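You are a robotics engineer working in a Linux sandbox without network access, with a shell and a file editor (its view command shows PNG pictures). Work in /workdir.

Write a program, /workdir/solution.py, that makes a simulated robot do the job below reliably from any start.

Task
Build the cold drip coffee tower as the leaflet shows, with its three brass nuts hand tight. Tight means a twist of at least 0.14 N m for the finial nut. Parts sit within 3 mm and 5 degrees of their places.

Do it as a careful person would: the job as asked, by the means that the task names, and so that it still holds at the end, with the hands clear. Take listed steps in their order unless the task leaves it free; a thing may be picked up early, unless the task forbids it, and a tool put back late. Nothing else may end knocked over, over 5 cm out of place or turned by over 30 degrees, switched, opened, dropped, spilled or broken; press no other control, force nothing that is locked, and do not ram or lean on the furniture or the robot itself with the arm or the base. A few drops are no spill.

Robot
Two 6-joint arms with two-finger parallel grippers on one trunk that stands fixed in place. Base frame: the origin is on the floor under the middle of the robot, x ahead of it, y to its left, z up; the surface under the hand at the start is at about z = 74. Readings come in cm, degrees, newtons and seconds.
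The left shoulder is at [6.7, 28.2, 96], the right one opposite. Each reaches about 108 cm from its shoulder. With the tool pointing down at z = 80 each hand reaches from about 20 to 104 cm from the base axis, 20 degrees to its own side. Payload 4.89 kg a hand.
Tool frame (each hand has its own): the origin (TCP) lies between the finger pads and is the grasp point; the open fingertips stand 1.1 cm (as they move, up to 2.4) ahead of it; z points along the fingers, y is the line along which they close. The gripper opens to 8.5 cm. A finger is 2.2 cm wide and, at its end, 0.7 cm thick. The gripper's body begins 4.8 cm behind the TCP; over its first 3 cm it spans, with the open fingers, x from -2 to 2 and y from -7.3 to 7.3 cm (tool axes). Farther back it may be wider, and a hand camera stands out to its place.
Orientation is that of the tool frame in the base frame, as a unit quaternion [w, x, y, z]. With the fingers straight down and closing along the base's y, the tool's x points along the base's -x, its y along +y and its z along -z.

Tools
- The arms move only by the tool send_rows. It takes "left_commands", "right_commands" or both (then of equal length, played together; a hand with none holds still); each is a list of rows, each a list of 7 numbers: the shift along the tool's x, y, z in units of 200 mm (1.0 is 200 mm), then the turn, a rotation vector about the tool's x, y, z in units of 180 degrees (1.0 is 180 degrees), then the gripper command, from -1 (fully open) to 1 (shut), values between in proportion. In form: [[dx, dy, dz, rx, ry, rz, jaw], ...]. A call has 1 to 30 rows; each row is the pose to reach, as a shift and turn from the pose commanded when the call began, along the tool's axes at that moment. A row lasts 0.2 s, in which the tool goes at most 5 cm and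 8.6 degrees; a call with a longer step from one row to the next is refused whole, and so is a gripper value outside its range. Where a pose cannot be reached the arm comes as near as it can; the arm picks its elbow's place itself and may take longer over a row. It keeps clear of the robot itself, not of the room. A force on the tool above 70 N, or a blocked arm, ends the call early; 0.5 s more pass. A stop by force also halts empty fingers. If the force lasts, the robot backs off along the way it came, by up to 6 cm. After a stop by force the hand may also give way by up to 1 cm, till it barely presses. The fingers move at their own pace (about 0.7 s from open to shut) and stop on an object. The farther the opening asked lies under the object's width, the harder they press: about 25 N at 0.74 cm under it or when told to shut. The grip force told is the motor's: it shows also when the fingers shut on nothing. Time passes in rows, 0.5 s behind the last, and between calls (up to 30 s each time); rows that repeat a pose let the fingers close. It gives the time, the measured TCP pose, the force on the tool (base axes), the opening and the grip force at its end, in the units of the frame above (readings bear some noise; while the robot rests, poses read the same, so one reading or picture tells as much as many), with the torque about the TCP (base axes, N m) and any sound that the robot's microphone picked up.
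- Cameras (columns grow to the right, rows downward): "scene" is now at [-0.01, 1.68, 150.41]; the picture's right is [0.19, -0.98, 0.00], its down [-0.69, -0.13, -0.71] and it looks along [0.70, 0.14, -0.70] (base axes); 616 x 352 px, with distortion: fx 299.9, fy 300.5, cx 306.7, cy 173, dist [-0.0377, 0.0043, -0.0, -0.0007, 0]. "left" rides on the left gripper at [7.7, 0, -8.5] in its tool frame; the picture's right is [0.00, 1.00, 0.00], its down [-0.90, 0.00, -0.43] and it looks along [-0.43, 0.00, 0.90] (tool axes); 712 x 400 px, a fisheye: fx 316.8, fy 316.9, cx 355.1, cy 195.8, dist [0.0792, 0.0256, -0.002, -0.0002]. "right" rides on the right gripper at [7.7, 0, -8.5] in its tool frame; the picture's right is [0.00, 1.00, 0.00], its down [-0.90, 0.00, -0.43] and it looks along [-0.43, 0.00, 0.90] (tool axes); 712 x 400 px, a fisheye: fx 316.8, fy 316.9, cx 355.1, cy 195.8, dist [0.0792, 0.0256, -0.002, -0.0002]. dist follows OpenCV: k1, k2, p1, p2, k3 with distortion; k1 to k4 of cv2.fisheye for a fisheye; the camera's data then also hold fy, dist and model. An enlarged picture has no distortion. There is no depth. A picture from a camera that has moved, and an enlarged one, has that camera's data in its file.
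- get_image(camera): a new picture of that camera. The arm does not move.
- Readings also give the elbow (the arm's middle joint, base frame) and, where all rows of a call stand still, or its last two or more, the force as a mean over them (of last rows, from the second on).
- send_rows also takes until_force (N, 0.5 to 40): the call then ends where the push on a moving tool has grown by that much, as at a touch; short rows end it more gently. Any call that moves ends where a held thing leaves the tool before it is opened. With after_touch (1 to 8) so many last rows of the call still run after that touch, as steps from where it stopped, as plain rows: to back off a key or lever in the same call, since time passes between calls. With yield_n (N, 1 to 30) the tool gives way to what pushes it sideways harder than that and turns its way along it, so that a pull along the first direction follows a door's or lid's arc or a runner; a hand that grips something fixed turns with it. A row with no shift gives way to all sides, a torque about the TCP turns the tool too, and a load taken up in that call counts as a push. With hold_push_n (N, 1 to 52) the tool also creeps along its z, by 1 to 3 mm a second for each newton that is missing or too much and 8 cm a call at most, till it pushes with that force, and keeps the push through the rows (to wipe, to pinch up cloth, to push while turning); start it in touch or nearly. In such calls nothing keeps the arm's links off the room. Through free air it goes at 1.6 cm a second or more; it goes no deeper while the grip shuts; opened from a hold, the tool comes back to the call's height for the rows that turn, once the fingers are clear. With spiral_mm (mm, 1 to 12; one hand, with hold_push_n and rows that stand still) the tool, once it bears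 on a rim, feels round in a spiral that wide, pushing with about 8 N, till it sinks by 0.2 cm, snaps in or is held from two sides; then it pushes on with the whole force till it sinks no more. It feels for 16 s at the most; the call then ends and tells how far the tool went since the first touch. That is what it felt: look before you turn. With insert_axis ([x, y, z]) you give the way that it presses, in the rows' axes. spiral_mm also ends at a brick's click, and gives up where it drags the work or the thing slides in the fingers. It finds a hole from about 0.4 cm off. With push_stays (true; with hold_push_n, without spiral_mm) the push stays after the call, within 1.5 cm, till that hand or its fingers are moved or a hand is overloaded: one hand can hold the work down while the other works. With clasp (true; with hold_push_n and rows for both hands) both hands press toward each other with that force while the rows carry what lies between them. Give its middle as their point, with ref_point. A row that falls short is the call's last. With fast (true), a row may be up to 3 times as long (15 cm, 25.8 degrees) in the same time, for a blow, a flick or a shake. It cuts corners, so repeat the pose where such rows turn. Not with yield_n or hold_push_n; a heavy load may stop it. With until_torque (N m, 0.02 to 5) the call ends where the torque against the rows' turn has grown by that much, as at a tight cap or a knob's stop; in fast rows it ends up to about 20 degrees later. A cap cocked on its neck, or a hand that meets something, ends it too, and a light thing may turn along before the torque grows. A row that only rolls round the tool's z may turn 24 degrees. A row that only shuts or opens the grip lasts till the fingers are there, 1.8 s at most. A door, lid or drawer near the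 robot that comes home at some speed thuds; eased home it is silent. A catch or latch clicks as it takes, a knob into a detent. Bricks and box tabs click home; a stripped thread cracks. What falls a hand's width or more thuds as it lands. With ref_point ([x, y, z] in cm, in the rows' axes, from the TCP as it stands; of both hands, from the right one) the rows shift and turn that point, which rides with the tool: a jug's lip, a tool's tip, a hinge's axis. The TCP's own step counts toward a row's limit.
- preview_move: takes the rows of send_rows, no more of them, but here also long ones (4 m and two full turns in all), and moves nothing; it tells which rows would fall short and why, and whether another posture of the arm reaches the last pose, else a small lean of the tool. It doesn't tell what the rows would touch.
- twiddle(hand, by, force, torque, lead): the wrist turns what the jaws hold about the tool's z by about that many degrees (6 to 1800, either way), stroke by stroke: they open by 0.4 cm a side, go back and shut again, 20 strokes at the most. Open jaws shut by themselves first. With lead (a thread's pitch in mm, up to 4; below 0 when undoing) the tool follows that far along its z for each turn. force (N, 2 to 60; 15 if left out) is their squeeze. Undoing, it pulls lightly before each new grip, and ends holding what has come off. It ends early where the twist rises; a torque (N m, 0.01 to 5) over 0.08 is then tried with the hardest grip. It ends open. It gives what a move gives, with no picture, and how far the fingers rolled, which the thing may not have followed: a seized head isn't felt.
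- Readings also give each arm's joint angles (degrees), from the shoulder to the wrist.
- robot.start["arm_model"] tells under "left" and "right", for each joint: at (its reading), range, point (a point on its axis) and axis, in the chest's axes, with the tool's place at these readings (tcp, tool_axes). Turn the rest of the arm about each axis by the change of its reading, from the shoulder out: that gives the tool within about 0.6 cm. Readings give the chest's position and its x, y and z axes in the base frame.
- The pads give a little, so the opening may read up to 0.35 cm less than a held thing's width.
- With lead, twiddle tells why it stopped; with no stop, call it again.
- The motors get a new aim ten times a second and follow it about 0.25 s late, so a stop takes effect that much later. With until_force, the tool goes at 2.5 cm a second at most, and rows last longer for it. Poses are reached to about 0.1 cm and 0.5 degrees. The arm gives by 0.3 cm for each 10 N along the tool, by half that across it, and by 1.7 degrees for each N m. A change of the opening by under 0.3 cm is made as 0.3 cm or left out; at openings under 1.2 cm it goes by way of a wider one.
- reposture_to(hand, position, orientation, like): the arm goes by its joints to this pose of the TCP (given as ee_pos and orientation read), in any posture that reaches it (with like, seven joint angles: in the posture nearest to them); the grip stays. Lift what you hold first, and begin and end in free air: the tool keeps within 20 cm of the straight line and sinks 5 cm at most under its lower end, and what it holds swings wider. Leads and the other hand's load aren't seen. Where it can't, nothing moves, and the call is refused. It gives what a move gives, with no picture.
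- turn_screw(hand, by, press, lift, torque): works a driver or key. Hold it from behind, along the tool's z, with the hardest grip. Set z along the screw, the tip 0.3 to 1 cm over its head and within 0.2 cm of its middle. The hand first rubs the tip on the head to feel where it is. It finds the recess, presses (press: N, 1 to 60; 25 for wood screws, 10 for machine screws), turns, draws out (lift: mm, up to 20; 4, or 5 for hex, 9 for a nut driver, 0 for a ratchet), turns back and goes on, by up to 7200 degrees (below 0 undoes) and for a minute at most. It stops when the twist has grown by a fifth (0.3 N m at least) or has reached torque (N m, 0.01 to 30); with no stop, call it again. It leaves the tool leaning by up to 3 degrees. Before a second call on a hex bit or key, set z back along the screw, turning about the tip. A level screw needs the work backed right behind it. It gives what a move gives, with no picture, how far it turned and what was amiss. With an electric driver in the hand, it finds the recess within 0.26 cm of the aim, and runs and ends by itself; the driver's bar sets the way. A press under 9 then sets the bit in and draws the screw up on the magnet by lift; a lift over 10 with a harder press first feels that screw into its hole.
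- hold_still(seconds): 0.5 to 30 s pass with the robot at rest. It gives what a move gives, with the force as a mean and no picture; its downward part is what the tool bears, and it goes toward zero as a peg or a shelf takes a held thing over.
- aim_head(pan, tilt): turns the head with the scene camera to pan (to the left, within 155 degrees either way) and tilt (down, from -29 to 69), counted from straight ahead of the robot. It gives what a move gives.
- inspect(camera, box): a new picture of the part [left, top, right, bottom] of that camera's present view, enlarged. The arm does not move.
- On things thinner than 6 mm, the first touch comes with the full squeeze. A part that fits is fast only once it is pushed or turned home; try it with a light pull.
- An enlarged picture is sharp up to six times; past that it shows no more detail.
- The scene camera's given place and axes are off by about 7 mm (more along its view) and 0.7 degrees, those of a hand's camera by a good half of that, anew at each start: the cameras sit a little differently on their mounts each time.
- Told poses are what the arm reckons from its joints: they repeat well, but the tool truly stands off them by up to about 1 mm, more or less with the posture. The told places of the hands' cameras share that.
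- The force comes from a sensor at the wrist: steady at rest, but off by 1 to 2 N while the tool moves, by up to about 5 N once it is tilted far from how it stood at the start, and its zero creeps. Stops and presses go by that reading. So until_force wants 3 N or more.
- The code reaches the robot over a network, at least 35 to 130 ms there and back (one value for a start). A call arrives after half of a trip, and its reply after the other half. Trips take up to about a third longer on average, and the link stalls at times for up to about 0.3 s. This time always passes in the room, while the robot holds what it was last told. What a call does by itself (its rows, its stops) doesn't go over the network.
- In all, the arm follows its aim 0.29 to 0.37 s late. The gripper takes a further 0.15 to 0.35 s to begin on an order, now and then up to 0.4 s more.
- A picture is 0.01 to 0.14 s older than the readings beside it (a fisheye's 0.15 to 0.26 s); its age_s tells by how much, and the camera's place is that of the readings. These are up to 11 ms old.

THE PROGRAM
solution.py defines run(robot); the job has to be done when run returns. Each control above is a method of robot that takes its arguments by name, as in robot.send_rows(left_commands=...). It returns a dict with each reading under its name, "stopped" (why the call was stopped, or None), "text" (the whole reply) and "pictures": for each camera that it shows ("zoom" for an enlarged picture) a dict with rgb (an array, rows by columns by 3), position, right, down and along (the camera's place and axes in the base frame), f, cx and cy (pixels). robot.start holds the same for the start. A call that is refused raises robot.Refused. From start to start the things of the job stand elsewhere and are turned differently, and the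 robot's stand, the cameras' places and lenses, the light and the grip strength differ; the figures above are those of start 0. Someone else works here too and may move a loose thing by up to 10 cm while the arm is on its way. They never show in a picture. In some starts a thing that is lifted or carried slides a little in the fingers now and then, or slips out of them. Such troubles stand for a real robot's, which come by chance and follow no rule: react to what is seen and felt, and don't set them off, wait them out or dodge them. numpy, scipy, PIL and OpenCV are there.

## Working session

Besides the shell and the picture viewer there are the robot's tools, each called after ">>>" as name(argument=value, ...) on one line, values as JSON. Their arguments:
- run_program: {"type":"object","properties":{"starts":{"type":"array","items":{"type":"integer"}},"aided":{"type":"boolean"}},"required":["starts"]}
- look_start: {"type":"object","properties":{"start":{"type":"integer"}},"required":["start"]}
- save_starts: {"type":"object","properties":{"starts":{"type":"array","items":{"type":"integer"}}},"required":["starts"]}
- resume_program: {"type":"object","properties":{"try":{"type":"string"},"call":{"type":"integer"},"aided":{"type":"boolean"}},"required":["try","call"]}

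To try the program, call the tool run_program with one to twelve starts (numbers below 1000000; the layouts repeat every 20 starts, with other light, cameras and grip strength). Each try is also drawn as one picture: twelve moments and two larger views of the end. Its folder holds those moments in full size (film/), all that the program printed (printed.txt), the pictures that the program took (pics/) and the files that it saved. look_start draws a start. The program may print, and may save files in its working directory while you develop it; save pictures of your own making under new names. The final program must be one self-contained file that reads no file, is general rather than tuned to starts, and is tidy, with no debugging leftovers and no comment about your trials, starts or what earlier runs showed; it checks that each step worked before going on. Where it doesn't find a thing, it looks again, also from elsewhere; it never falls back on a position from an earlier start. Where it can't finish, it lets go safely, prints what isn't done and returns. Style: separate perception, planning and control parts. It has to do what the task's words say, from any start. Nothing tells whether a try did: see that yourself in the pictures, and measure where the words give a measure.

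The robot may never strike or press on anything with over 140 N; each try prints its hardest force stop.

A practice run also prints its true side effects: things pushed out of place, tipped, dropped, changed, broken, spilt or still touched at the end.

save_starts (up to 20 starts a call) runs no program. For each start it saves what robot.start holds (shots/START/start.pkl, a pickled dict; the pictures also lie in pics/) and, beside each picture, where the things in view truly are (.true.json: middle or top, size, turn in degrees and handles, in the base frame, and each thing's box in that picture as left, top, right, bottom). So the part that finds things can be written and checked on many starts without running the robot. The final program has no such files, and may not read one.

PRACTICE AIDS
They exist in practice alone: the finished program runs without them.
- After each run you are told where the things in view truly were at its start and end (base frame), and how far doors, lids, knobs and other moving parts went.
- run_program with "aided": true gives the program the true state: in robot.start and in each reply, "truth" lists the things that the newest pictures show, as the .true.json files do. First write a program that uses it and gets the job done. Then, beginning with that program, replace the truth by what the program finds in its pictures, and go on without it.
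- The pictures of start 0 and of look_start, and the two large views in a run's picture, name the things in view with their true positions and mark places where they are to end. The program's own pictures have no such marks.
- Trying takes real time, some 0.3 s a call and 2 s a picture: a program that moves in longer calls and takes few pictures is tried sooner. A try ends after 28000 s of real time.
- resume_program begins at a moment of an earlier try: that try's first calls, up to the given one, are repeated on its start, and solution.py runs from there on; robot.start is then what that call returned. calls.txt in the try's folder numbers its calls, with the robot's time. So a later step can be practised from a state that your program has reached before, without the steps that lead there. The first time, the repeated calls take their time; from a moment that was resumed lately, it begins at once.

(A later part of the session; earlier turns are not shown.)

```bash
cd /workdir && cat dev/src/30_find.py dev/src/35_measure.py
```

```text
LARGE_STOCK = ("foot", "full rack", "shelf", "shelf")
SMALL_STOCK = ("carafe", "funnel", "filter holder", "filter disc", "barrel", "spreader", "nut", "nut", "nut",
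               "valve", "water glass", "lid")
REST_HEIGHT = 1.4
WORK_AREA = (np.array([52.0, -62.0]), np.array([124.0, 84.0]))
LEAST_SCORE = 0.13


def pose_grid(xs, ys, z=0.0):
    return (shifts(0, xs)[:, None] @ shifts(1, ys)) @ shift(z=z)


def in_batches(function, poses, size=1500):
    return np.concatenate([function(poses[k:k + size]) for k in range(0, len(poses), size)])


def summits(scores, width, least):
    """Where a map is highest within so many cells."""
    return (scores >= cv2.dilate(scores, np.ones((width, width)))) & (scores > least)


def alike(poses, pose, distance=1.8, angle=26):
    near = np.linalg.norm(place_of(poses) - place_of(pose), axis=-1) < distance
    return near & ((poses[..., :3, :3] * pose[:3, :3]).sum((-2, -1)) > 1 + 2 * math.cos(math.radians(angle)))


def usual_rest(kind):
    """How a kind of thing stands over the table: a shelf lies on a rest."""
    return shift(z=REST_HEIGHT - 0.3 if kind == "shelf" else 0)


def rests_of(kind):
    """Every way in which a kind of thing may have come to rest on a flat top."""
    if kind == "shelf":
        return [usual_rest(kind), shift(z=0.2)]
    return [usual_rest(kind)] + [tilted(kind, tilt) for tilt in TUMBLED_TILTS.get(kind, ())]


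def guesses(view, kind, rest, area):
    """The likeliest poses of a kind of thing that rests so in an area of the table, by one picture."""
    shape, overhead = SHAPES[kind], carry(inverse(rest), (45 + rest[2, 3]) * UP[None])[0]
    turned, large = Thing(kind, rest).shows_its_yaw, kind in LARGE_STOCK
    edges, faces = thinned(seen_edges(shape, overhead), 90 if turned else 48), seen_faces(shape, overhead, 20)
    grid = pose_grid(*(np.arange(low, high, 0.6 if large else 0.3) for low, high in zip(*area)), TABLE_Z)
    view = view.at_scale(5 if large else 10, np.r_[view.eye[:2], TABLE_Z])
    worth = sample(view.clear, view.pixels(place_of(grid) + rest[2, 3] * UP)) > 0.5
    if turned and worth.any():
        colour, yaws = np.zeros(worth.shape, np.float32), np.arange(0, 360, 15 if kind in COLUMNS else 45)
        colours = in_batches(lambda poses: view.colour_match(faces, poses)[0],
                             combined(grid[worth], turns(2, yaws)) @ rest)
        colour[worth] = colours.reshape(-1, len(yaws)).max(1)
        worth &= cv2.dilate(summits(colour, 13, 0.25).astype(np.uint8), np.ones((11, 11))) > 0
    if not worth.any():
        return []
    notch = 360 if not turned else 5 if large else 3 if kind in COLUMNS else 10
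    poses = combined(grid[worth], turns(2, np.arange(0, 360, notch))) @ rest
    scores = in_batches(lambda poses: view.match(edges, faces, poses)[0], poses)
    found = []
    while len(found) < (10 if turned else 6) and scores.max() > 0.07:
        best = poses[scores.argmax()]
        found.append(Thing(kind, best, scores.max()))
        scores[alike(poses, best)] = 0
    return found


def rating(view, kind, poses, count=160):
    """How well a kind of thing fits a picture at each of some near poses, and the share in view."""
    shape, eye = SHAPES[kind], carry(inverse(poses[len(poses) // 2]), view.eye[None])[0]
    return view.match(thinned(seen_edges(shape, eye), count), seen_faces(shape, eye, count // 4), poses)


def showing(views, thing, screens):
    """The pictures that show enough of a thing."""
    points = carry(thing.pose, thinned(SHAPES[thing.kind].faces, 20)[:, :3])
    return [view for view in views if (view.shows(points) & ~hidden(points, view.eye, screens)).mean() > 0.4]


def weighed(views, guess, slack, reach=1.0):
    """The best pose within reach of a guess by pictures that show it, each allowed to be off by the slack."""
    offsets, width = either_way(reach, 0.14), 2 * round(slack / 0.14) + 1
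    poses = guess.nudged(*lattice(offsets, offsets, either_way(4 * reach * guess.shows_its_yaw, 2)).T)
    scores, weights = np.zeros(len(poses)), 0.1
    for view in views:
        score, in_view = rating(view.at_scale(10, guess.middle), guess.kind, poses)
        slackened = cv2.dilate(score.reshape(len(offsets), len(offsets), -1), np.ones((width, width)))
        scores += in_view.mean() ** 2 * (0.8 * slackened.ravel() + 0.2 * score)
        weights += in_view.mean() ** 2
    return replace(guess, pose=poses[scores.argmax()], score=scores.max() / weights)


def may_lean(thing):
    """Whether a thing's tilt is in doubt, as that of a shelf on its rest is."""
    return thing.leans or 7 < tilt_of(thing.pose) % 90 < 83 or thing.kind == "shelf" and not thing.built_in


def leaning(views, thing):
    """A thing with its height and tilt fitted too."""
    views = [view for view in views if view.shows(thing.outline()).mean() > 0.5]
    if thing.score < 0.1 or not views:
        return thing
    middle = shift(*thing.middle)

    def moved(values):
        return middle @ step(values) @ inverse(middle) @ thing.pose

    windows = np.array([0.9, 0.7, 0.5, 0.35, 0.25]) * min(1, radius_of(thing.kind) * height_of(thing.kind) / 12) ** 0.5
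    values, _ = adjust(lambda values: [(view, SHAPES[thing.kind], moved(values), NO_SCREENS) for view in views],
                       [0.6, 0.6, 0.8, 6, 6, 3], windows / (1 + thing.leans))
    return weighed(views, replace(thing, pose=moved(values)), 0, 0)


def tipped(views, guess):
    """The pose near a guess, at any height and tipped any way, that fits the pictures best."""
    size = max(radius_of(guess.kind), height_of(guess.kind) / 2)
    pace, middle = 0.15 + 0.04 * size, shift(*guess.middle)
    x, y, z = lattice(*[either_way(4 * pace, pace)] * 2, pace * np.arange(-2, 9)).T
    tips = [turn(*tip) for angle in np.arange(1, 5) * min(10, 50 / size) for tip in ring(angle, 0, 12)]
    found, points = [], Thing(guess.kind, np.eye(4)).outline()
    for tip in combined(np.array([np.eye(4)] + tips), turns(2, either_way(5 * guess.shows_its_yaw, 5))):
        poses = shifts(0, x) @ shifts(1, y) @ shifts(2, z) @ middle @ tip @ inverse(middle) @ guess.pose
        poses = poses[carry(poses, points)[..., 2].min(1) > TABLE_Z - pace]
        scores = sum(rating(view.at_scale(2 / pace, guess.middle), guess.kind, poses, 60)[0] for view in views)
        found.append(Thing(guess.kind, poses[scores.argmax()], scores.max() / len(views), leans=True))
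    return best_first(leaning(views, thing) for thing in best_first(found)[:3])[0]


def walnut_rod(views, known, area, length, pace=0.5):
    """The middle and axis of the rod over an area that holds most walnut which is no known thing's, by all pictures."""
    axes = [np.arange(*ends, pace) for ends in (*zip(*area), (TABLE_Z + pace, TABLE_Z + 14))]
    points, votes = lattice(*axes), -1
    covers = [thing for thing in known if height_of(thing.kind) > 4 or thing.kind in ("shelf", "lid")]
    for view in views:
        pixels, likeness = view.pixels(points).reshape(len(axes[0]), -1, 2), view.likeness
        walnut = likeness[WALNUT] > np.maximum(np.maximum(likeness[BEECH], likeness[BLACK]), 60)
        votes += sample(view.past_things(covers) * np.where(walnut, 1, -2), pixels)
    wood = gaussian_filter(np.clip(votes, 0, 3).reshape([len(axis) for axis in axes]), 1.0)
    middles = points[np.argsort(-wood.ravel())[:400]]
    aims = combined(turns(2, np.arange(0, 360, 6)), turns(1, np.arange(6, 91, 6)))
    rods = middles[:, None, None] + carry(aims, np.linspace(0.5 - length / 2, length / 2 - 0.5, 8)[:, None] * UP)
    fill = map_coordinates(wood, np.moveaxis((rods - points[0]) / pace, -1, 0), order=1).sum(-1)
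    middle, aim = np.unravel_index(fill.argmax(), fill.shape)
    return shift(*middles[middle]) @ aims[aim]


def fallen_column(views, kind, known, area):
    """The likeliest poses of a column that lies across other things, at any slope and rolled any way."""
    to_end = shift(z=-SHAFTS[kind] / 2)
    rod, found = walnut_rod(views, known, area, SHAFTS[kind]), []
    views = showing(views, Thing(kind, rod @ to_end), screens_of(known))
    x, y, z, yaw, slope = lattice(either_way(1.2, 0.3), either_way(0.6, 0.3), either_way(1.5, 0.5),
                                  either_way(3, 3), either_way(12, 3)).T
    near = rod @ shifts(0, x) @ shifts(1, y) @ shifts(2, z) @ turns(0, yaw) @ turns(1, slope)
    for roll in combined(turns(1, np.array([0, 180])), turns(2, np.arange(0, 90, 15))) if views else ():
        poses = near @ roll @ to_end
        scores = sum(rating(view.at_scale(6, place_of(rod)), kind, poses, 80)[0] for view in views)
        found.append(Thing(kind, poses[scores.argmax()], scores.max() / len(views), leans=True))
    return [leaning(views, thing) for thing in best_first(found)[:3] if thing.score > LEAST_SCORE]


def look_alikes(rack):
    """The poses that a full rack is easily taken for: one seat along, or the other way round."""
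    poses = combined(rack.pose[None], shifts(0, np.array([-5.2, 0, 5.2])), turns(2, np.array([0, 180])))
    return [replace(rack, pose=pose) for pose in poses]


def sightings(views, kind, rest, area=WORK_AREA, slack=0.14, screens=NO_SCREENS, allowed=lambda guess: True):
    """Every place in an area where a kind of thing may rest in this way; best first."""
    def judged(guess):
        some = showing(views, guess, screens)
        return leaning(some, weighed(some, guess, 0.5)) if may_lean(guess) else weighed(some, guess, slack)

    kept = []
    for guess in best_first(guess for view in views for guess in guesses(view, kind, rest, area)):
        if len(kept) < 16 and not any(alike(guess.pose, other.pose) for other in kept) and allowed(guess):
            kept.append(guess)
    found = best_first(map(judged, kept))
    if kind == "full rack":
        found = best_first(judged(guess) for rack in found[:3] for guess in look_alikes(rack))
    return [thing for thing in found if thing.score > LEAST_SCORE and allowed(thing)]


def screens_of(things):
    """The triangles with which things hide what is behind them."""
    return np.concatenate([NO_SCREENS] + [carry(thing.pose, SHAPES[thing.kind].triangles) for thing in things])


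def has_room(thing, known):
    """Whether a thing would be borne by something, and be clear of the known things."""
    under, points = place_of(thing.footing)[None], np.r_[thing.outline(), [thing.middle]]
    borne = under[0, 2] < TABLE_Z + 1.7 or any(other.gaps(under)[0] < 0.5 for other in known)
    return borne and all(min(other.gaps(points).min(), thing.gaps(other.middle[None])[0]) > -0.6 for other in known)


def is_pierced(thing, known):
    """Whether the edge of a flat top runs through a thing."""
    return any(thing.gaps(other.outline(300)).min() < -0.7 for other in known if other.kind in FLAT_TOPS)


def is_propped(thing, known, table):
    """Whether a tipped thing is over the table and has something to lean on."""
    points = thing.outline(300)
    gaps = [table.gaps(points).min()] + [other.gaps(points).min() for other in known]
    return points[:, 2].min() > TABLE_Z - 0.25 and min(gaps) < 0.5


def is_known(thing, known):
    """Whether a sighting is that of another thing."""
    return any(other.gaps(thing.middle[None])[0] < -0.3 for other in known)


def best_first(things):
    return sorted(things, key=lambda thing: -thing.score)


def overlap(first, second):
    """Whether two things would have to stand in one another."""
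    return min(first.gaps(second.outline(), level=True).min(), second.gaps(first.outline(), level=True).min(),
               first.gaps(second.middle[None], level=True)[0]) < -0.8


def large_things(views, slack=0.14):
    """The foot, the rack and the shelves, as far as the pictures show them."""
    found = []
    for kind in dict.fromkeys(LARGE_STOCK):
        for thing in sightings(views, kind, usual_rest(kind), slack=slack):
            wanted = sum(other.kind == kind for other in found) < LARGE_STOCK.count(kind)
            if wanted and not any(overlap(thing, other) for other in found):
                found.append(thing)
    return found


def small_things(views, known):
    """Shares out the likely places among the round parts, clear of the known things."""
    places, kinds = [], SMALL_STOCK
    for thing in best_first(thing for kind in set(kinds) for thing in sightings(views, kind, usual_rest(kind))):
        if not any(overlap(thing, other) for other in known):
            place = next((place for place in places if overlap(next(iter(place.values())), thing)), None)
            if place is None:
                places.append({thing.kind: thing})
            else:
                place.setdefault(thing.kind, thing)
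    scores = np.array([[place[kind].score if kind in place else 0 for place in places] for kind in kinds])
    return [places[j][kinds[i]] for i, j in zip(*linear_sum_assignment(-scores)) if scores[i, j]]


def strayed(views, kind, known, table, area, perches):
    """Where in an area a thing that was moved or has fallen may be; best first.

    It may rest on the table, on a flat top or near one of some perches, and it may lean on something.
    """
    floors, screens, found = [(0.0, area)], screens_of(known), []
    for other in known:
        corners = other.outline()[:, :2]
        low, high = np.maximum(corners.min(0), area[0]), np.minimum(corners.max(0), area[1])
        if other.kind in FLAT_TOPS and (low < high).all():
            floors.append((other.pose[2, 3] + FLAT_TOPS[other.kind] - TABLE_Z, (low, high)))
    for (height, floor), rest in itertools.product(floors, rests_of(kind)):
        found += sightings(views, kind, shift(z=height) @ rest, floor, screens=screens,
                           allowed=lambda guess: has_room(guess, known))
    found = [replace(thing, score=0.7 * thing.score) if is_pierced(thing, known) else thing for thing in found]
    for perch in perches:
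        floor = perch[:2, 3] - 0.8 * radius_of(kind), perch[:2, 3] + 0.8 * radius_of(kind)
        found += sightings(views, kind, shift(z=perch[2, 3] - TABLE_Z), floor, screens=screens)
    found = [thing for thing in found if not is_known(thing, known) and showing(views, thing, screens)]
    askew = [tipped(showing(views, guess, screens), guess) for guess in best_first(found)[:4]]
    askew += fallen_column(views, kind, known, area) if kind in COLUMNS else []
    found += [replace(thing, score=0.87 * thing.score) for thing in askew
              if is_propped(thing, known, table) and not is_known(thing, known)]
    return best_first(found)


def parts_of(thing):
    """The rack and the columns of a full rack; any other thing is its own only part."""
    if thing.kind != "full rack":
        return [thing]
    return [Thing("rack", thing.pose)] + [Thing(kind, thing.pose @ seat) for kind, seat in RACK_SEATS]


class TableMap:
    """Where the table top is, and where low clutter such as the shelves' rests lies on it."""

    CELL = 0.4

    def __init__(self, views, things):
        self.points = place_of(pose_grid(*(np.arange(a, b, self.CELL) for a, b in zip(*WORK_AREA)), TABLE_Z))
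        plain, wooden, other = sum(self.votes(view, things) for view in views)
        bare = cv2.morphologyEx((plain > wooden + other).astype(np.uint8), cv2.MORPH_OPEN, np.ones((5, 5)))
        _, labels, stats, _ = cv2.connectedComponentsWithStats(bare)
        wide = np.isin(labels, 1 + np.flatnonzero(stats[1:, cv2.CC_STAT_AREA] > 1500))
        self.top = cv2.fillConvexPoly(np.zeros_like(bare), cv2.convexHull(cv2.findNonZero(wide.astype(np.uint8))), 1)
        self.inside = self.distances(self.top == 0)
        self.clutter = cv2.morphologyEx(((wooden > plain) & (self.inside > 0.8)).astype(np.uint8),
                                        cv2.MORPH_OPEN, np.ones((2, 2))) > 0
        self.from_clutter = self.distances(self.clutter)

    def votes(self, view, things):
        pixels = view.pixels(self.points)
        light, red, blue = np.moveaxis(sample(view.tones, pixels), -1, 0)
        plain, wooden = (light > -0.7) & (np.abs(red) < 0.07) & (np.abs(blue) < 0.1), red - blue > 0.25
        return np.array([plain, wooden, ~plain & ~wooden]) * (sample(view.past_things(things), pixels) > 0.5).astype(int)

    def distances(self, cells):
        return np.minimum(cv2.distanceTransform((~cells).astype(np.uint8), cv2.DIST_L2, 5), 999) * self.CELL

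    def add_clutter(self, thing, known=()):
        """Counts a thing's place as taken by what it hid, except round the known things that were under it."""
        taken = thing.gaps(self.points, level=True) < -0.5
        for other in known:
            if other is not thing and overlap(thing, other):
                taken &= other.gaps(self.points, level=True) > 3
        self.clutter |= taken
        self.from_clutter = self.distances(self.clutter)

    def revise(self, views, things, found):
        """Brings the clutter up to date round a thing that was found; a place is bare if one picture shows it so."""
        plain, wooden = (sum(self.votes(view, masked)[row] for view in views)
                         for row, masked in enumerate((things, things + [found])))
        stood_on = (found.gaps(self.points, level=True) < 0) & (found.footing[2, 3] < TABLE_Z + 0.1 and not found.leans)
        self.clutter = (self.clutter | (wooden > 1)) & (plain == 0) & ~stood_on
        self.from_clutter = self.distances(self.clutter)

    def gaps(self, points):
        """How far points are from the clutter."""
        return np.hypot(self.read(self.from_clutter, points), np.maximum(points[..., 2] - TABLE_Z - REST_HEIGHT, 0))

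    def read(self, values, points):
        cells = np.rint((points[..., :2] - WORK_AREA[0]) / self.CELL).astype(int)
        return values[np.clip(cells[..., 0], 0, len(values) - 1), np.clip(cells[..., 1], 0, values.shape[1] - 1)]


def edge_scores(view, kind, likely, poses, scale, screens=NO_SCREENS):
    """How well a kind of thing's edges fit a picture at some poses near a likely one."""
    back = inverse(likely)
    edges = seen_edges(SHAPES[kind], carry(back, view.eye[None])[0], carry(back, screens))
    edges = thinned(edges[view.shows(carry(likely, edges[:, :3]))], 240)
    if len(edges) < 10:
        return np.zeros(len(poses))
    small = view.at_scale(scale, place_of(likely))
    return in_batches(lambda some: small.edge_match(edges, some), poses)


def best_nudge(view, thing, screens, reach, pace, yaws):
    """The thing, shifted on the level and turned to where its edges fit best."""
    x, y, yaw = lattice(either_way(reach, pace), either_way(reach, pace), yaws if thing.shows_its_yaw else [0]).T
    poses = thing.nudged(x, y, yaw)
    scores = edge_scores(view, thing.kind, thing.pose, poses, 1.5 / pace, screens)
    scores *= 1 - 0.15 * (x * x + y * y) / reach ** 2
    return replace(thing, pose=poses[scores.argmax()], score=scores.max())


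def standing(view, thing, within, screens):
    """Where a thing that is expected within so many cm of its pose really stands."""
    seen, loose = thing, may_lean(thing)
    if within > 0.3:
        seen = best_nudge(view, seen, screens, within, 0.12, either_way(7.5, 1.5))
    seen = best_nudge(view, seen, screens, 0.25, 0.05, either_way(1.5, 0.5))
    middle = shift(*seen.middle)

    def moved(values):
        return middle @ step(values) @ inverse(middle) @ seen.pose

    spreads = [0.2, 0.2, *((0.2, 2, 2) if loose else (0.003, 0.003, 0.003)), 2 if thing.shows_its_yaw else 0.01]
    values, share = adjust(lambda values: [(view, SHAPES[thing.kind], moved(values), screens)],
                           spreads, (0.2, 0.12) * loose + (0.08, 0.05))
    return replace(thing, pose=moved(values), score=share)


def is_seated(thing, seat):
    """Whether a thing was seen level on its seat, as far as a picture can tell."""
    return apart(thing.pose, seat) < 0.6 and abs(thing.pose - seat)[2, 3] < 0.35 and tilt_of(thing.pose) < 2


def tumbled(view, thing, screens):
    """How a small part that may have fallen any way up really rests near its pose."""
    rests = [yaw @ rest for rest in rests_of(thing.kind) for yaw in Thing(thing.kind, rest).yaws(15)]
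    rough = [best_nudge(view, Thing(thing.kind, thing.footing @ rest), screens, 1.2, 0.08, [0]) for rest in rests]
    return best_first(standing(view, guess, 0.35, screens) for guess in best_first(rough)[:4])[0]


def in_the_fingers(view, kind, grip):
    """How a part really sits in the fingers; grip is its expected pose in the tool's frame.

    It may sit a little aside or turned, it may have slid down, and a shelf may hang askew.
    """
    pads = view.tool @ shift(z=1.2)
    hold = inverse(pads) @ view.tool @ grip
    x, y, tilt, sunk = lattice(either_way(0.25, 0.05), either_way(0.15, 0.05), either_way(4, 1),
                               np.arange(-0.1, 2.0, 0.05)).T
    poses = shifts(2, -sunk) @ pads @ shifts(0, x) @ shifts(1, y) @ turns(1, tilt) @ hold
    odds = 1.5 * (x * x + y * y) + 0.012 * tilt ** 2 + 0.08 * np.minimum(sunk / 0.2, 1) ** 2
    scores = edge_scores(view, kind, view.tool @ grip, poses, 30) * np.exp(-odds)

    def refined(best, spreads, windows):
        slid = sunk[best] * (sunk[best] > 0.12)

        def moved(values):
            return shift(z=values[6] - slid) @ pads @ step(values[:6]) @ hold

        values, share = adjust(lambda values: [(view, SHAPES[kind], moved(values), NO_SCREENS)], spreads, windows,
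                               [x[best], y[best], 0, 0, tilt[best], 0, slid - sunk[best]])
        return Thing(kind, moved(values), share)

    snug, loose = [0.08, 0.08, 0.01, 0.2, 0.8, 0.4, 0.05], [0.3, 0.1, 0.01, 2, 5, 2, 0.3]
    in_place = np.argmax(scores * (sunk < 0.12))
    others = [refined(scores.argmax(), snug, (0.08, 0.05))]
    if kind == "shelf":
        others += [refined(best, loose, (0.7, 0.5, 0.3, 0.2, 0.12, 0.08, 0.05)) for best in (in_place, scores.argmax())]
    plain, other = refined(in_place, snug, (0.08, 0.05)), best_first(others)[0]
    return other if other.score > plain.score + 0.06 else plain


def camera_mount(views, foot, windows):
    """How a hand's camera sits off its told place, from its views of the foot; and the foot."""
    def mount(values):
        return shift(*CAMERA_PLACE) @ step(values[:6]) @ shift(*-CAMERA_PLACE)

    def scene(values):
        for view in views:
            view.remount(mount(values))
        return [(view, SHAPES["foot"], foot.pose @ step(values[6:]), NO_SCREENS) for view in views]

    values, share = adjust(scene, [0.4, 0.4, 0.4, 0.5, 0.5, 0.5, 1, 1, 0.03, 0.03, 0.03, 3], windows)
    return mount(values), Thing("foot", foot.pose @ step(values[6:]), share)
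```

```bash
cd /workdir && cat dev/src/40_arm.py dev/src/45_room.py dev/src/58_steps.py
```

```text
# ======================================================================================
# Planning
# ======================================================================================

class Arm:
    """One arm with its elbow up. Its angles are heading, lean, elbow, wrist pitch, swing and roll."""

    UPPER, FORE, OFFSET, WRIST, HAND, RADIUS = 42.5, 39.2, 13.33, 10.0, 24.2, 5.7
    LOW = np.array([-75, -40, 9, -100, -65, -172])
    HIGH = np.array([75, 105, 150, 60, 65, 172])
    STEPS = np.array([1.5, 1.5, 2, 4, 4, 8])

    def __init__(self, start, hand):
        self.inward = -1 if hand == "left" else 1
        shoulder = np.array(start["arm_model"][hand]["point"][0]) @ np.array(start["chest axes"])
        self.base = shift(*(shoulder + start["chest position"]))

    def angles(self, tools):
        """The angles for tool poses; NaN where a pose is out of reach."""
        wrist = place_of(tools) - self.HAND * tools[..., :3, 2] - place_of(self.base)
        with np.errstate(invalid="ignore"):
            out = np.sqrt(wrist[..., 0] ** 2 + wrist[..., 1] ** 2 - self.OFFSET ** 2)
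            heading = np.arctan2(wrist[..., 1], wrist[..., 0]) - np.arctan2(self.inward * self.OFFSET, out)
            local = turns(2, -np.degrees(heading)) @ tools
            pitch = np.arctan2(-local[..., 0, 2], -local[..., 2, 2])
            swing = np.arcsin(np.clip(local[..., 1, 2], -1, 1))
            roll = np.arctan2(-local[..., 1, 0], local[..., 1, 1])
            x, z = out - self.WRIST * np.cos(pitch), wrist[..., 2] + self.WRIST * np.sin(pitch)
            elbow = np.arccos((x * x + z * z - self.UPPER ** 2 - self.FORE ** 2) / (2 * self.UPPER * self.FORE))
            lean = np.arctan2(x, z) - np.arctan2(self.FORE * np.sin(elbow), self.UPPER + self.FORE * np.cos(elbow))
        return np.degrees(np.stack([heading, lean, elbow, pitch, swing, roll], -1))

    def allows(self, angles):
        return ((angles >= self.LOW) & (angles <= self.HIGH)).all(-1)

    def joints(self, angles):
        """The places of the elbow and of the wrist's three joints."""
        heading, lean, elbow, pitch = np.moveaxis(np.radians(angles[..., :4]), -1, 0)
        zero = np.zeros_like(heading)
        first = self.UPPER * np.stack([np.sin(lean), zero, np.cos(lean)], -1)
        second = first + self.FORE * np.stack([np.sin(lean + elbow), zero, np.cos(lean + elbow)], -1)
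        third = second + [0, self.inward * self.OFFSET, 0]
        fourth = third + self.WRIST * np.stack([np.cos(pitch), zero, -np.sin(pitch)], -1)
        return carry(self.base @ turns(2, angles[..., 0]), np.stack([first, second, third, fourth], -2))

    def tools(self, angles):
        poses = (turns(2, angles[..., 0]) @ turns(1, angles[..., 3]) @ turns(0, angles[..., 4])
                 @ turns(2, angles[..., 5]) @ pointing_down())
        poses[..., :3, 3] = self.joints(angles)[..., 3, :] + self.HAND * poses[..., :3, 2]
        return poses

    def reaches(self, tools):
        return self.allows(self.angles(tools))

    def link_points(self, angles):
        """The middles of spheres, all of the links' radius, that fill the forearm and the wrist's housings."""
        elbow, first, second, third = np.moveaxis(self.joints(angles), -2, 0)
        links = ((elbow, first, (0.2, 0.35, 0.5, 0.6, 0.7, 0.8, 0.9)), (first, second, (-0.17, 0.17, 0.55)),
                 (second, third, (-0.22, 0.25, 1)))
        return np.stack([start + (end - start) * share for start, end, shares in links for share in shares], -2)

    def sweep(self, start, goal):
        """Tool poses, a finger's width apart, along the way on which every joint turns evenly."""
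        first, last = self.angles(start), self.angles(goal)
        return self.tools(np.linspace(first, last, int(np.nan_to_num(np.abs(last - first) / self.STEPS).max()) + 2))

    def at_heights(self, tools, heights):
        """Each tool pose at each height, drawn toward the shoulder as far as that takes."""
        poses = np.repeat(tools[:, None], len(heights), 1)
        poses[..., 2, 3] = heights
        far = np.ones(poses.shape[:2], bool)
        for _ in range(60):
            far[far] = ~(self.angles(poses[far])[:, 2] >= self.LOW[2])
            poses[far, :2, 3] += 0.5 * unit((place_of(self.base) - place_of(poses[far]))[:, :2])
        return poses


HOMES = {"left": shift(45, 50, 110) @ pointing_down(), "right": shift(45, -50, 110) @ pointing_down()}
CEILING = TABLE_Z + 60
BLOCKED = 1e6


class Room:
    """All that an arm has to keep clear of, and the tool poses at which picking or placing has failed."""

    def __init__(self, arms):
        self.arms, self.things, self.table, self.back, self.failures = arms, [], None, None, []
        self.ys = np.arange(-80.0, 100.0)

    def furnish(self, things, table):
        self.things = [part for thing in things for part in parts_of(thing)]
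        self.table, self.back = table, np.full(len(self.ys), 98.0)
        for thing in things:
            self.extend_to(thing)

    def extend_to(self, thing):
        """Behind the farthest parts stands the leaflet; that side counts as a slope."""
        x, y, _ = thing.outline().T
        aside = np.maximum(np.maximum(y.min() - self.ys, self.ys - y.max()) - 6, 0)
        self.back = np.maximum(self.back, x.max() + 2.5 - aside)

    def of_kind(self, kind, built_in=False):
        return [thing for thing in self.things if thing.kind == kind and thing.built_in == built_in]

    @property
    def foot(self):
        return next(thing for thing in self.things if thing.kind == "foot")

    def tower(self):
        return [thing for thing in self.things if thing.built_in or thing.kind == "foot"]

    def move_tower(self, pose):
        """Notes that the foot stands in this pose now, with all that is built on it."""
        change = pose @ inverse(self.foot.pose)
        for thing in self.tower():
            thing.pose = change @ thing.pose

    def loose_parts(self):
        return [thing for thing in self.things if not thing.built_in and thing.kind not in ("foot", "rack")]

    def imagined(self, without=(), added=()):
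        room = copy.copy(self)
        room.things = [thing for thing in self.things if thing not in without] + list(added)
        return room

    def gaps(self, hand, tools, opening, carried=None, target=None):
        """The free room round each sphere of an arm, its hand and the points that it carries."""
        arm, other = self.arms[hand], HANDS[hand == "left"]
        local = hand_spheres(opening)
        if carried is not None:
            local = np.r_[local, np.c_[carried, np.full(len(carried), 0.1)]]
        links = arm.link_points(arm.angles(tools))
        points = np.concatenate([carry(tools, local[:, :3]), links], -2)
        radii = np.r_[local[:, 3], np.full(links.shape[-2], Arm.RADIUS)]
        x, y, z = np.moveaxis(points - UP * TABLE_Z, -1, 0)
        gaps = np.minimum(z, 0.87 * (np.interp(y, self.ys, self.back) + 0.55 * z - x))
        gaps = np.minimum(gaps, self.table.gaps(points))
        for centre in self.arms[other].link_points(self.arms[other].angles(HOMES[other]))[4::2]:
            gaps = np.minimum(gaps, np.linalg.norm(points - centre, axis=-1) - Arm.RADIUS - 4)
        for thing in self.things:
            bulk = math.hypot(radius_of(thing.kind), height_of(thing.kind) / 2)
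            near = np.linalg.norm(points - thing.middle, axis=-1) < bulk + radii + 4
            if near.any():
                doubt = 0 if thing.built_in or thing is target else 0.3
                gaps[near] = np.minimum(gaps[near], thing.gaps(points[near]) - doubt)
        return gaps - radii

    def effort(self, hand, tools, opening, target=None):
        """A cost for each row of tool poses; infinite if one is out of reach or touches something."""
        angles = self.arms[hand].angles(tools)
        possible = self.arms[hand].allows(angles).all(-1)
        costs = np.full(possible.shape, np.inf)
        if possible.any():
            gaps = self.gaps(hand, tools[possible], opening, target=target).min(1)
            heading, _, elbow, _, swing, roll = np.moveaxis(np.abs(angles[possible]).max(1), -1, 0)
            strain = (heading / 60) ** 2 + (swing / 45) ** 2 + (roll / 170) ** 2
            strain += np.maximum(35 - angles[possible][..., 2].min(1), 0) / 10
            tight = (np.maximum(1.6 - gaps, 0) ** 2).sum(1) * 0.4
            costs[possible] = np.where(gaps.min(1) > 0.08, strain + tight, np.inf)
        return costs + 4 * sum(alike(tools[:, 0], failure) for failure in self.failures)

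    def route(self, hand, start, goal, opening, carried=None):
        """Legs of tool poses, plumb and level by turns, that lead from start to goal; None if all are blocked.

        A load is carried low, and an empty hand passes above the loose parts.
        """
        arm, ends = self.arms[hand], (start[2, 3], goal[2, 3])
        heights = np.unique(np.r_[np.arange(min(ends), CEILING, 2.0), ends])
        grid, (first, last) = arm.at_heights(arm.sweep(start, goal), heights), np.searchsorted(heights, ends)
        grid[0, first], grid[-1, last] = start, goal
        gaps = self.gaps(hand, grid, opening, carried)
        least = np.minimum(np.minimum(gaps[0, first], gaps[-1, last]), 0.1) - 0.05
        nearness = np.where((gaps > least).all(-1), 3 * (np.maximum(2.5 - gaps, 0) ** 2).sum(-1), BLOCKED)
        above = heights - TABLE_Z
        habit = 0.5 * np.maximum(14 - above, 0) if carried is None else 0.15 * above
        across = cumulative_trapezoid(1 + 3 * nearness + habit, axis=0, initial=0)
        upward = cumulative_trapezoid(1 + nearness, heights / 2, axis=1, initial=0)
        # The way is level at one height up to some step, and at a second height from there on.
        k, a, b = np.ix_(*(range(size) for size in (len(grid), len(heights), len(heights))))
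        costs = (abs(upward[0, a] - upward[0, first]) + across[k, a] + abs(upward[k, b] - upward[k, a])
                 + across[-1, b] - across[k, b] + abs(upward[-1, last] - upward[-1, b])
                 + 3 * (a != first) + 6 * (a != b) + 3 * (b != last) + 1e-4 * k)
        if not costs.min() < BLOCKED / 100:
            return None
        k, a, b = np.unravel_index(costs.argmin(), costs.shape)
        corners = [(0, first), (0, a), (k, a), (k, b), (len(grid) - 1, b), (len(grid) - 1, last)]
        return [grid[from_to(here[0], there[0]), from_to(here[1], there[1])]
                for here, there in zip(corners, corners[1:]) if here != there]

    def outlooks(self, hand, points, distance, screens=NO_SCREENS):
        """Free tool poses from which a hand's camera sees some points past its open fingers."""
        stand_off = turn(y=-12) @ shift(z=-distance) @ turn(y=12) @ shift(*-CAMERA_PLACE)
        tools = np.array([shift(*points.mean(0)) @ pointing_down(yaw, pitch) @ stand_off
                          for pitch in (-12, 8, 28, 45) for yaw in range(0, 360, 30)])
        tools = tools[carry(tools, hand_spheres(WIDE_OPEN)[:, :3])[..., 2].min(1) > TABLE_Z + 12]
        return [tool for tool in tools if self.is_free(hand, tool)
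                and hidden(points, place_of(tool @ shift(*CAMERA_PLACE)), screens).mean() < 0.5]

    def is_free(self, hand, tool):
        return self.arms[hand].reaches(tool) and self.gaps(hand, tool[None], WIDE_OPEN).min() > 2.5


def diverse(tools, count):
    """So many of the tool poses, turned as differently as can be."""
    chosen, tools = tools[:1], np.array(tools)
    while len(chosen) < min(count, len(tools)):
        nearness = np.max([np.einsum("nij,ij->n", tools[:, :3, :3], tool[:3, :3]) for tool in chosen], 0)
        chosen.append(tools[nearness.argmin()])
    return chosen


@dataclass(eq=False)
class Stage:
    """A part, its pose over the foot or the topmost shelf, and how deep it engages what bears it."""
    kind: str
    base: str
    offset: np.ndarray
    depth: float

    @property
    def hover(self):
        return hover_height(self.kind, self.depth)


# A nut's seat is where its thread begins to bite, this high over the shelf.
THREAD_RUN, THREAD_PITCH = 0.57, 0.1
LEAFLET = [
    Stage("carafe", "foot", shift(z=2), 0.5),
    Stage("funnel", "foot", shift(z=9.08), 0.9),
    *[Stage("long column", "foot", post @ shift(z=2), 1.5) for post in POSTS],
    Stage("shelf", "foot", shift(z=13.8), 2.7),
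    Stage("filter holder", "shelf", shift(z=-0.3), 1.5),
    Stage("filter disc", "shelf", shift(z=1.6), 1.2),
    Stage("barrel", "shelf", shift(z=2.0), 0.8),
    Stage("spreader", "shelf", shift(z=7.08), 0.7),
    *[Stage("studded column", "shelf", post @ shift(z=1.2), 1.5) for post in POSTS],
    Stage("shelf", "shelf", shift(z=11.2), 2.4),
    *[Stage("nut", "shelf", post @ shift(z=1.2 + THREAD_RUN), 1.2 - THREAD_RUN) for post in POSTS],
    Stage("valve", "shelf", shift(z=-0.2), 1.4),
    Stage("water glass", "shelf", shift(z=1.6), 1.6),
    Stage("lid", "shelf", shift(z=9.8), 0.8),
]


def base_of(room, stage):
    """The foot or shelf that a stage is measured from."""
    bases = room.of_kind(stage.base, built_in=True) or room.of_kind(stage.base)
    return max(bases, key=lambda thing: thing.pose[2, 3])


def seat_of(room, stage):
    return level(base_of(room, stage).pose) @ stage.offset


def with_stages(room, stages):
    """The room as it will be once these stages stand."""
    for stage in stages:
        room = room.imagined(added=[Thing(stage.kind, seat_of(room, stage), built_in=True)])
    return room


def due(stages):
    """The stages that may be done next, in any order."""
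    return list(itertools.takewhile(lambda stage: stage.kind == stages[0].kind, stages))


def rescuing_move(room, stages):
    """A move that fetches a part which the next stages would put out of the arms' reach, or None."""
    soon = room.imagined(room.loose_parts(), [Thing(stage.kind, seat_of(room, stage)) for stage in due(stages)])
    waits = {stage.kind: stages[:max(index, len(due(stages)))] for index, stage in enumerate(stages) if index}

    def is_safe(then, parked):
        return can_pick(with_stages(then, waits[parked.kind]), parked, (0, 15))

    return first_of(freeing_move(room, part, is_safe) for part in room.loose_parts()
                    if part.kind in waits and not can_pick(soon.imagined(added=[part]), part))


def perches_under(room, stages, thing):
    """The seats, and the rims over them, on which a part may have landed that slipped at its pose."""
    near = [stage for stage in due(stages) if stage.kind == thing.kind and apart(seat_of(room, stage), thing.pose) < 9]
    return [shift(z=height) @ seat_of(room, stage) for stage in near for height in (0, stage.depth)]


def stud_under(room, stages, thing):
    """The stage whose stud a nut sits on upright, or None."""
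    return next((stage for stage in due(stages) if stage.kind == thing.kind == "nut" and tilt_of(thing.pose) < 8
                 and apart(thing.pose, seat_of(room, stage)) < 0.8
                 and abs(thing.pose - seat_of(room, stage))[2, 3] < 0.8), None)


def next_move(room, stages):
    """The next move for the stages that are left, if there is one, and the stage that it fits, unless it parks."""
    righting = first_of(freeing_move(room, part) for part in room.loose_parts() if part.lying)
    move = righting or rescuing_move(room, stages)
    if move:
        return move, None
    now, parts = due(stages), room.of_kind(stages[0].kind)
    fits = [(fitting_move(room, part, seat_of(room, stage), stage.hover), stage) for stage in now for part in parts]
    if any(move for move, _ in fits):
        return min((fit for fit in fits if fit[0]), key=lambda fit: fit[0].cost)
    seat, hover = seat_of(room, now[0]), now[0].hover
    for plan, part in itertools.product((parking_move, freeing_move), parts):
        move = plan(room, part, lambda then, parked: fitting_move(then, parked, seat, hover))
        if move:
            return move, None
    return None, None
```

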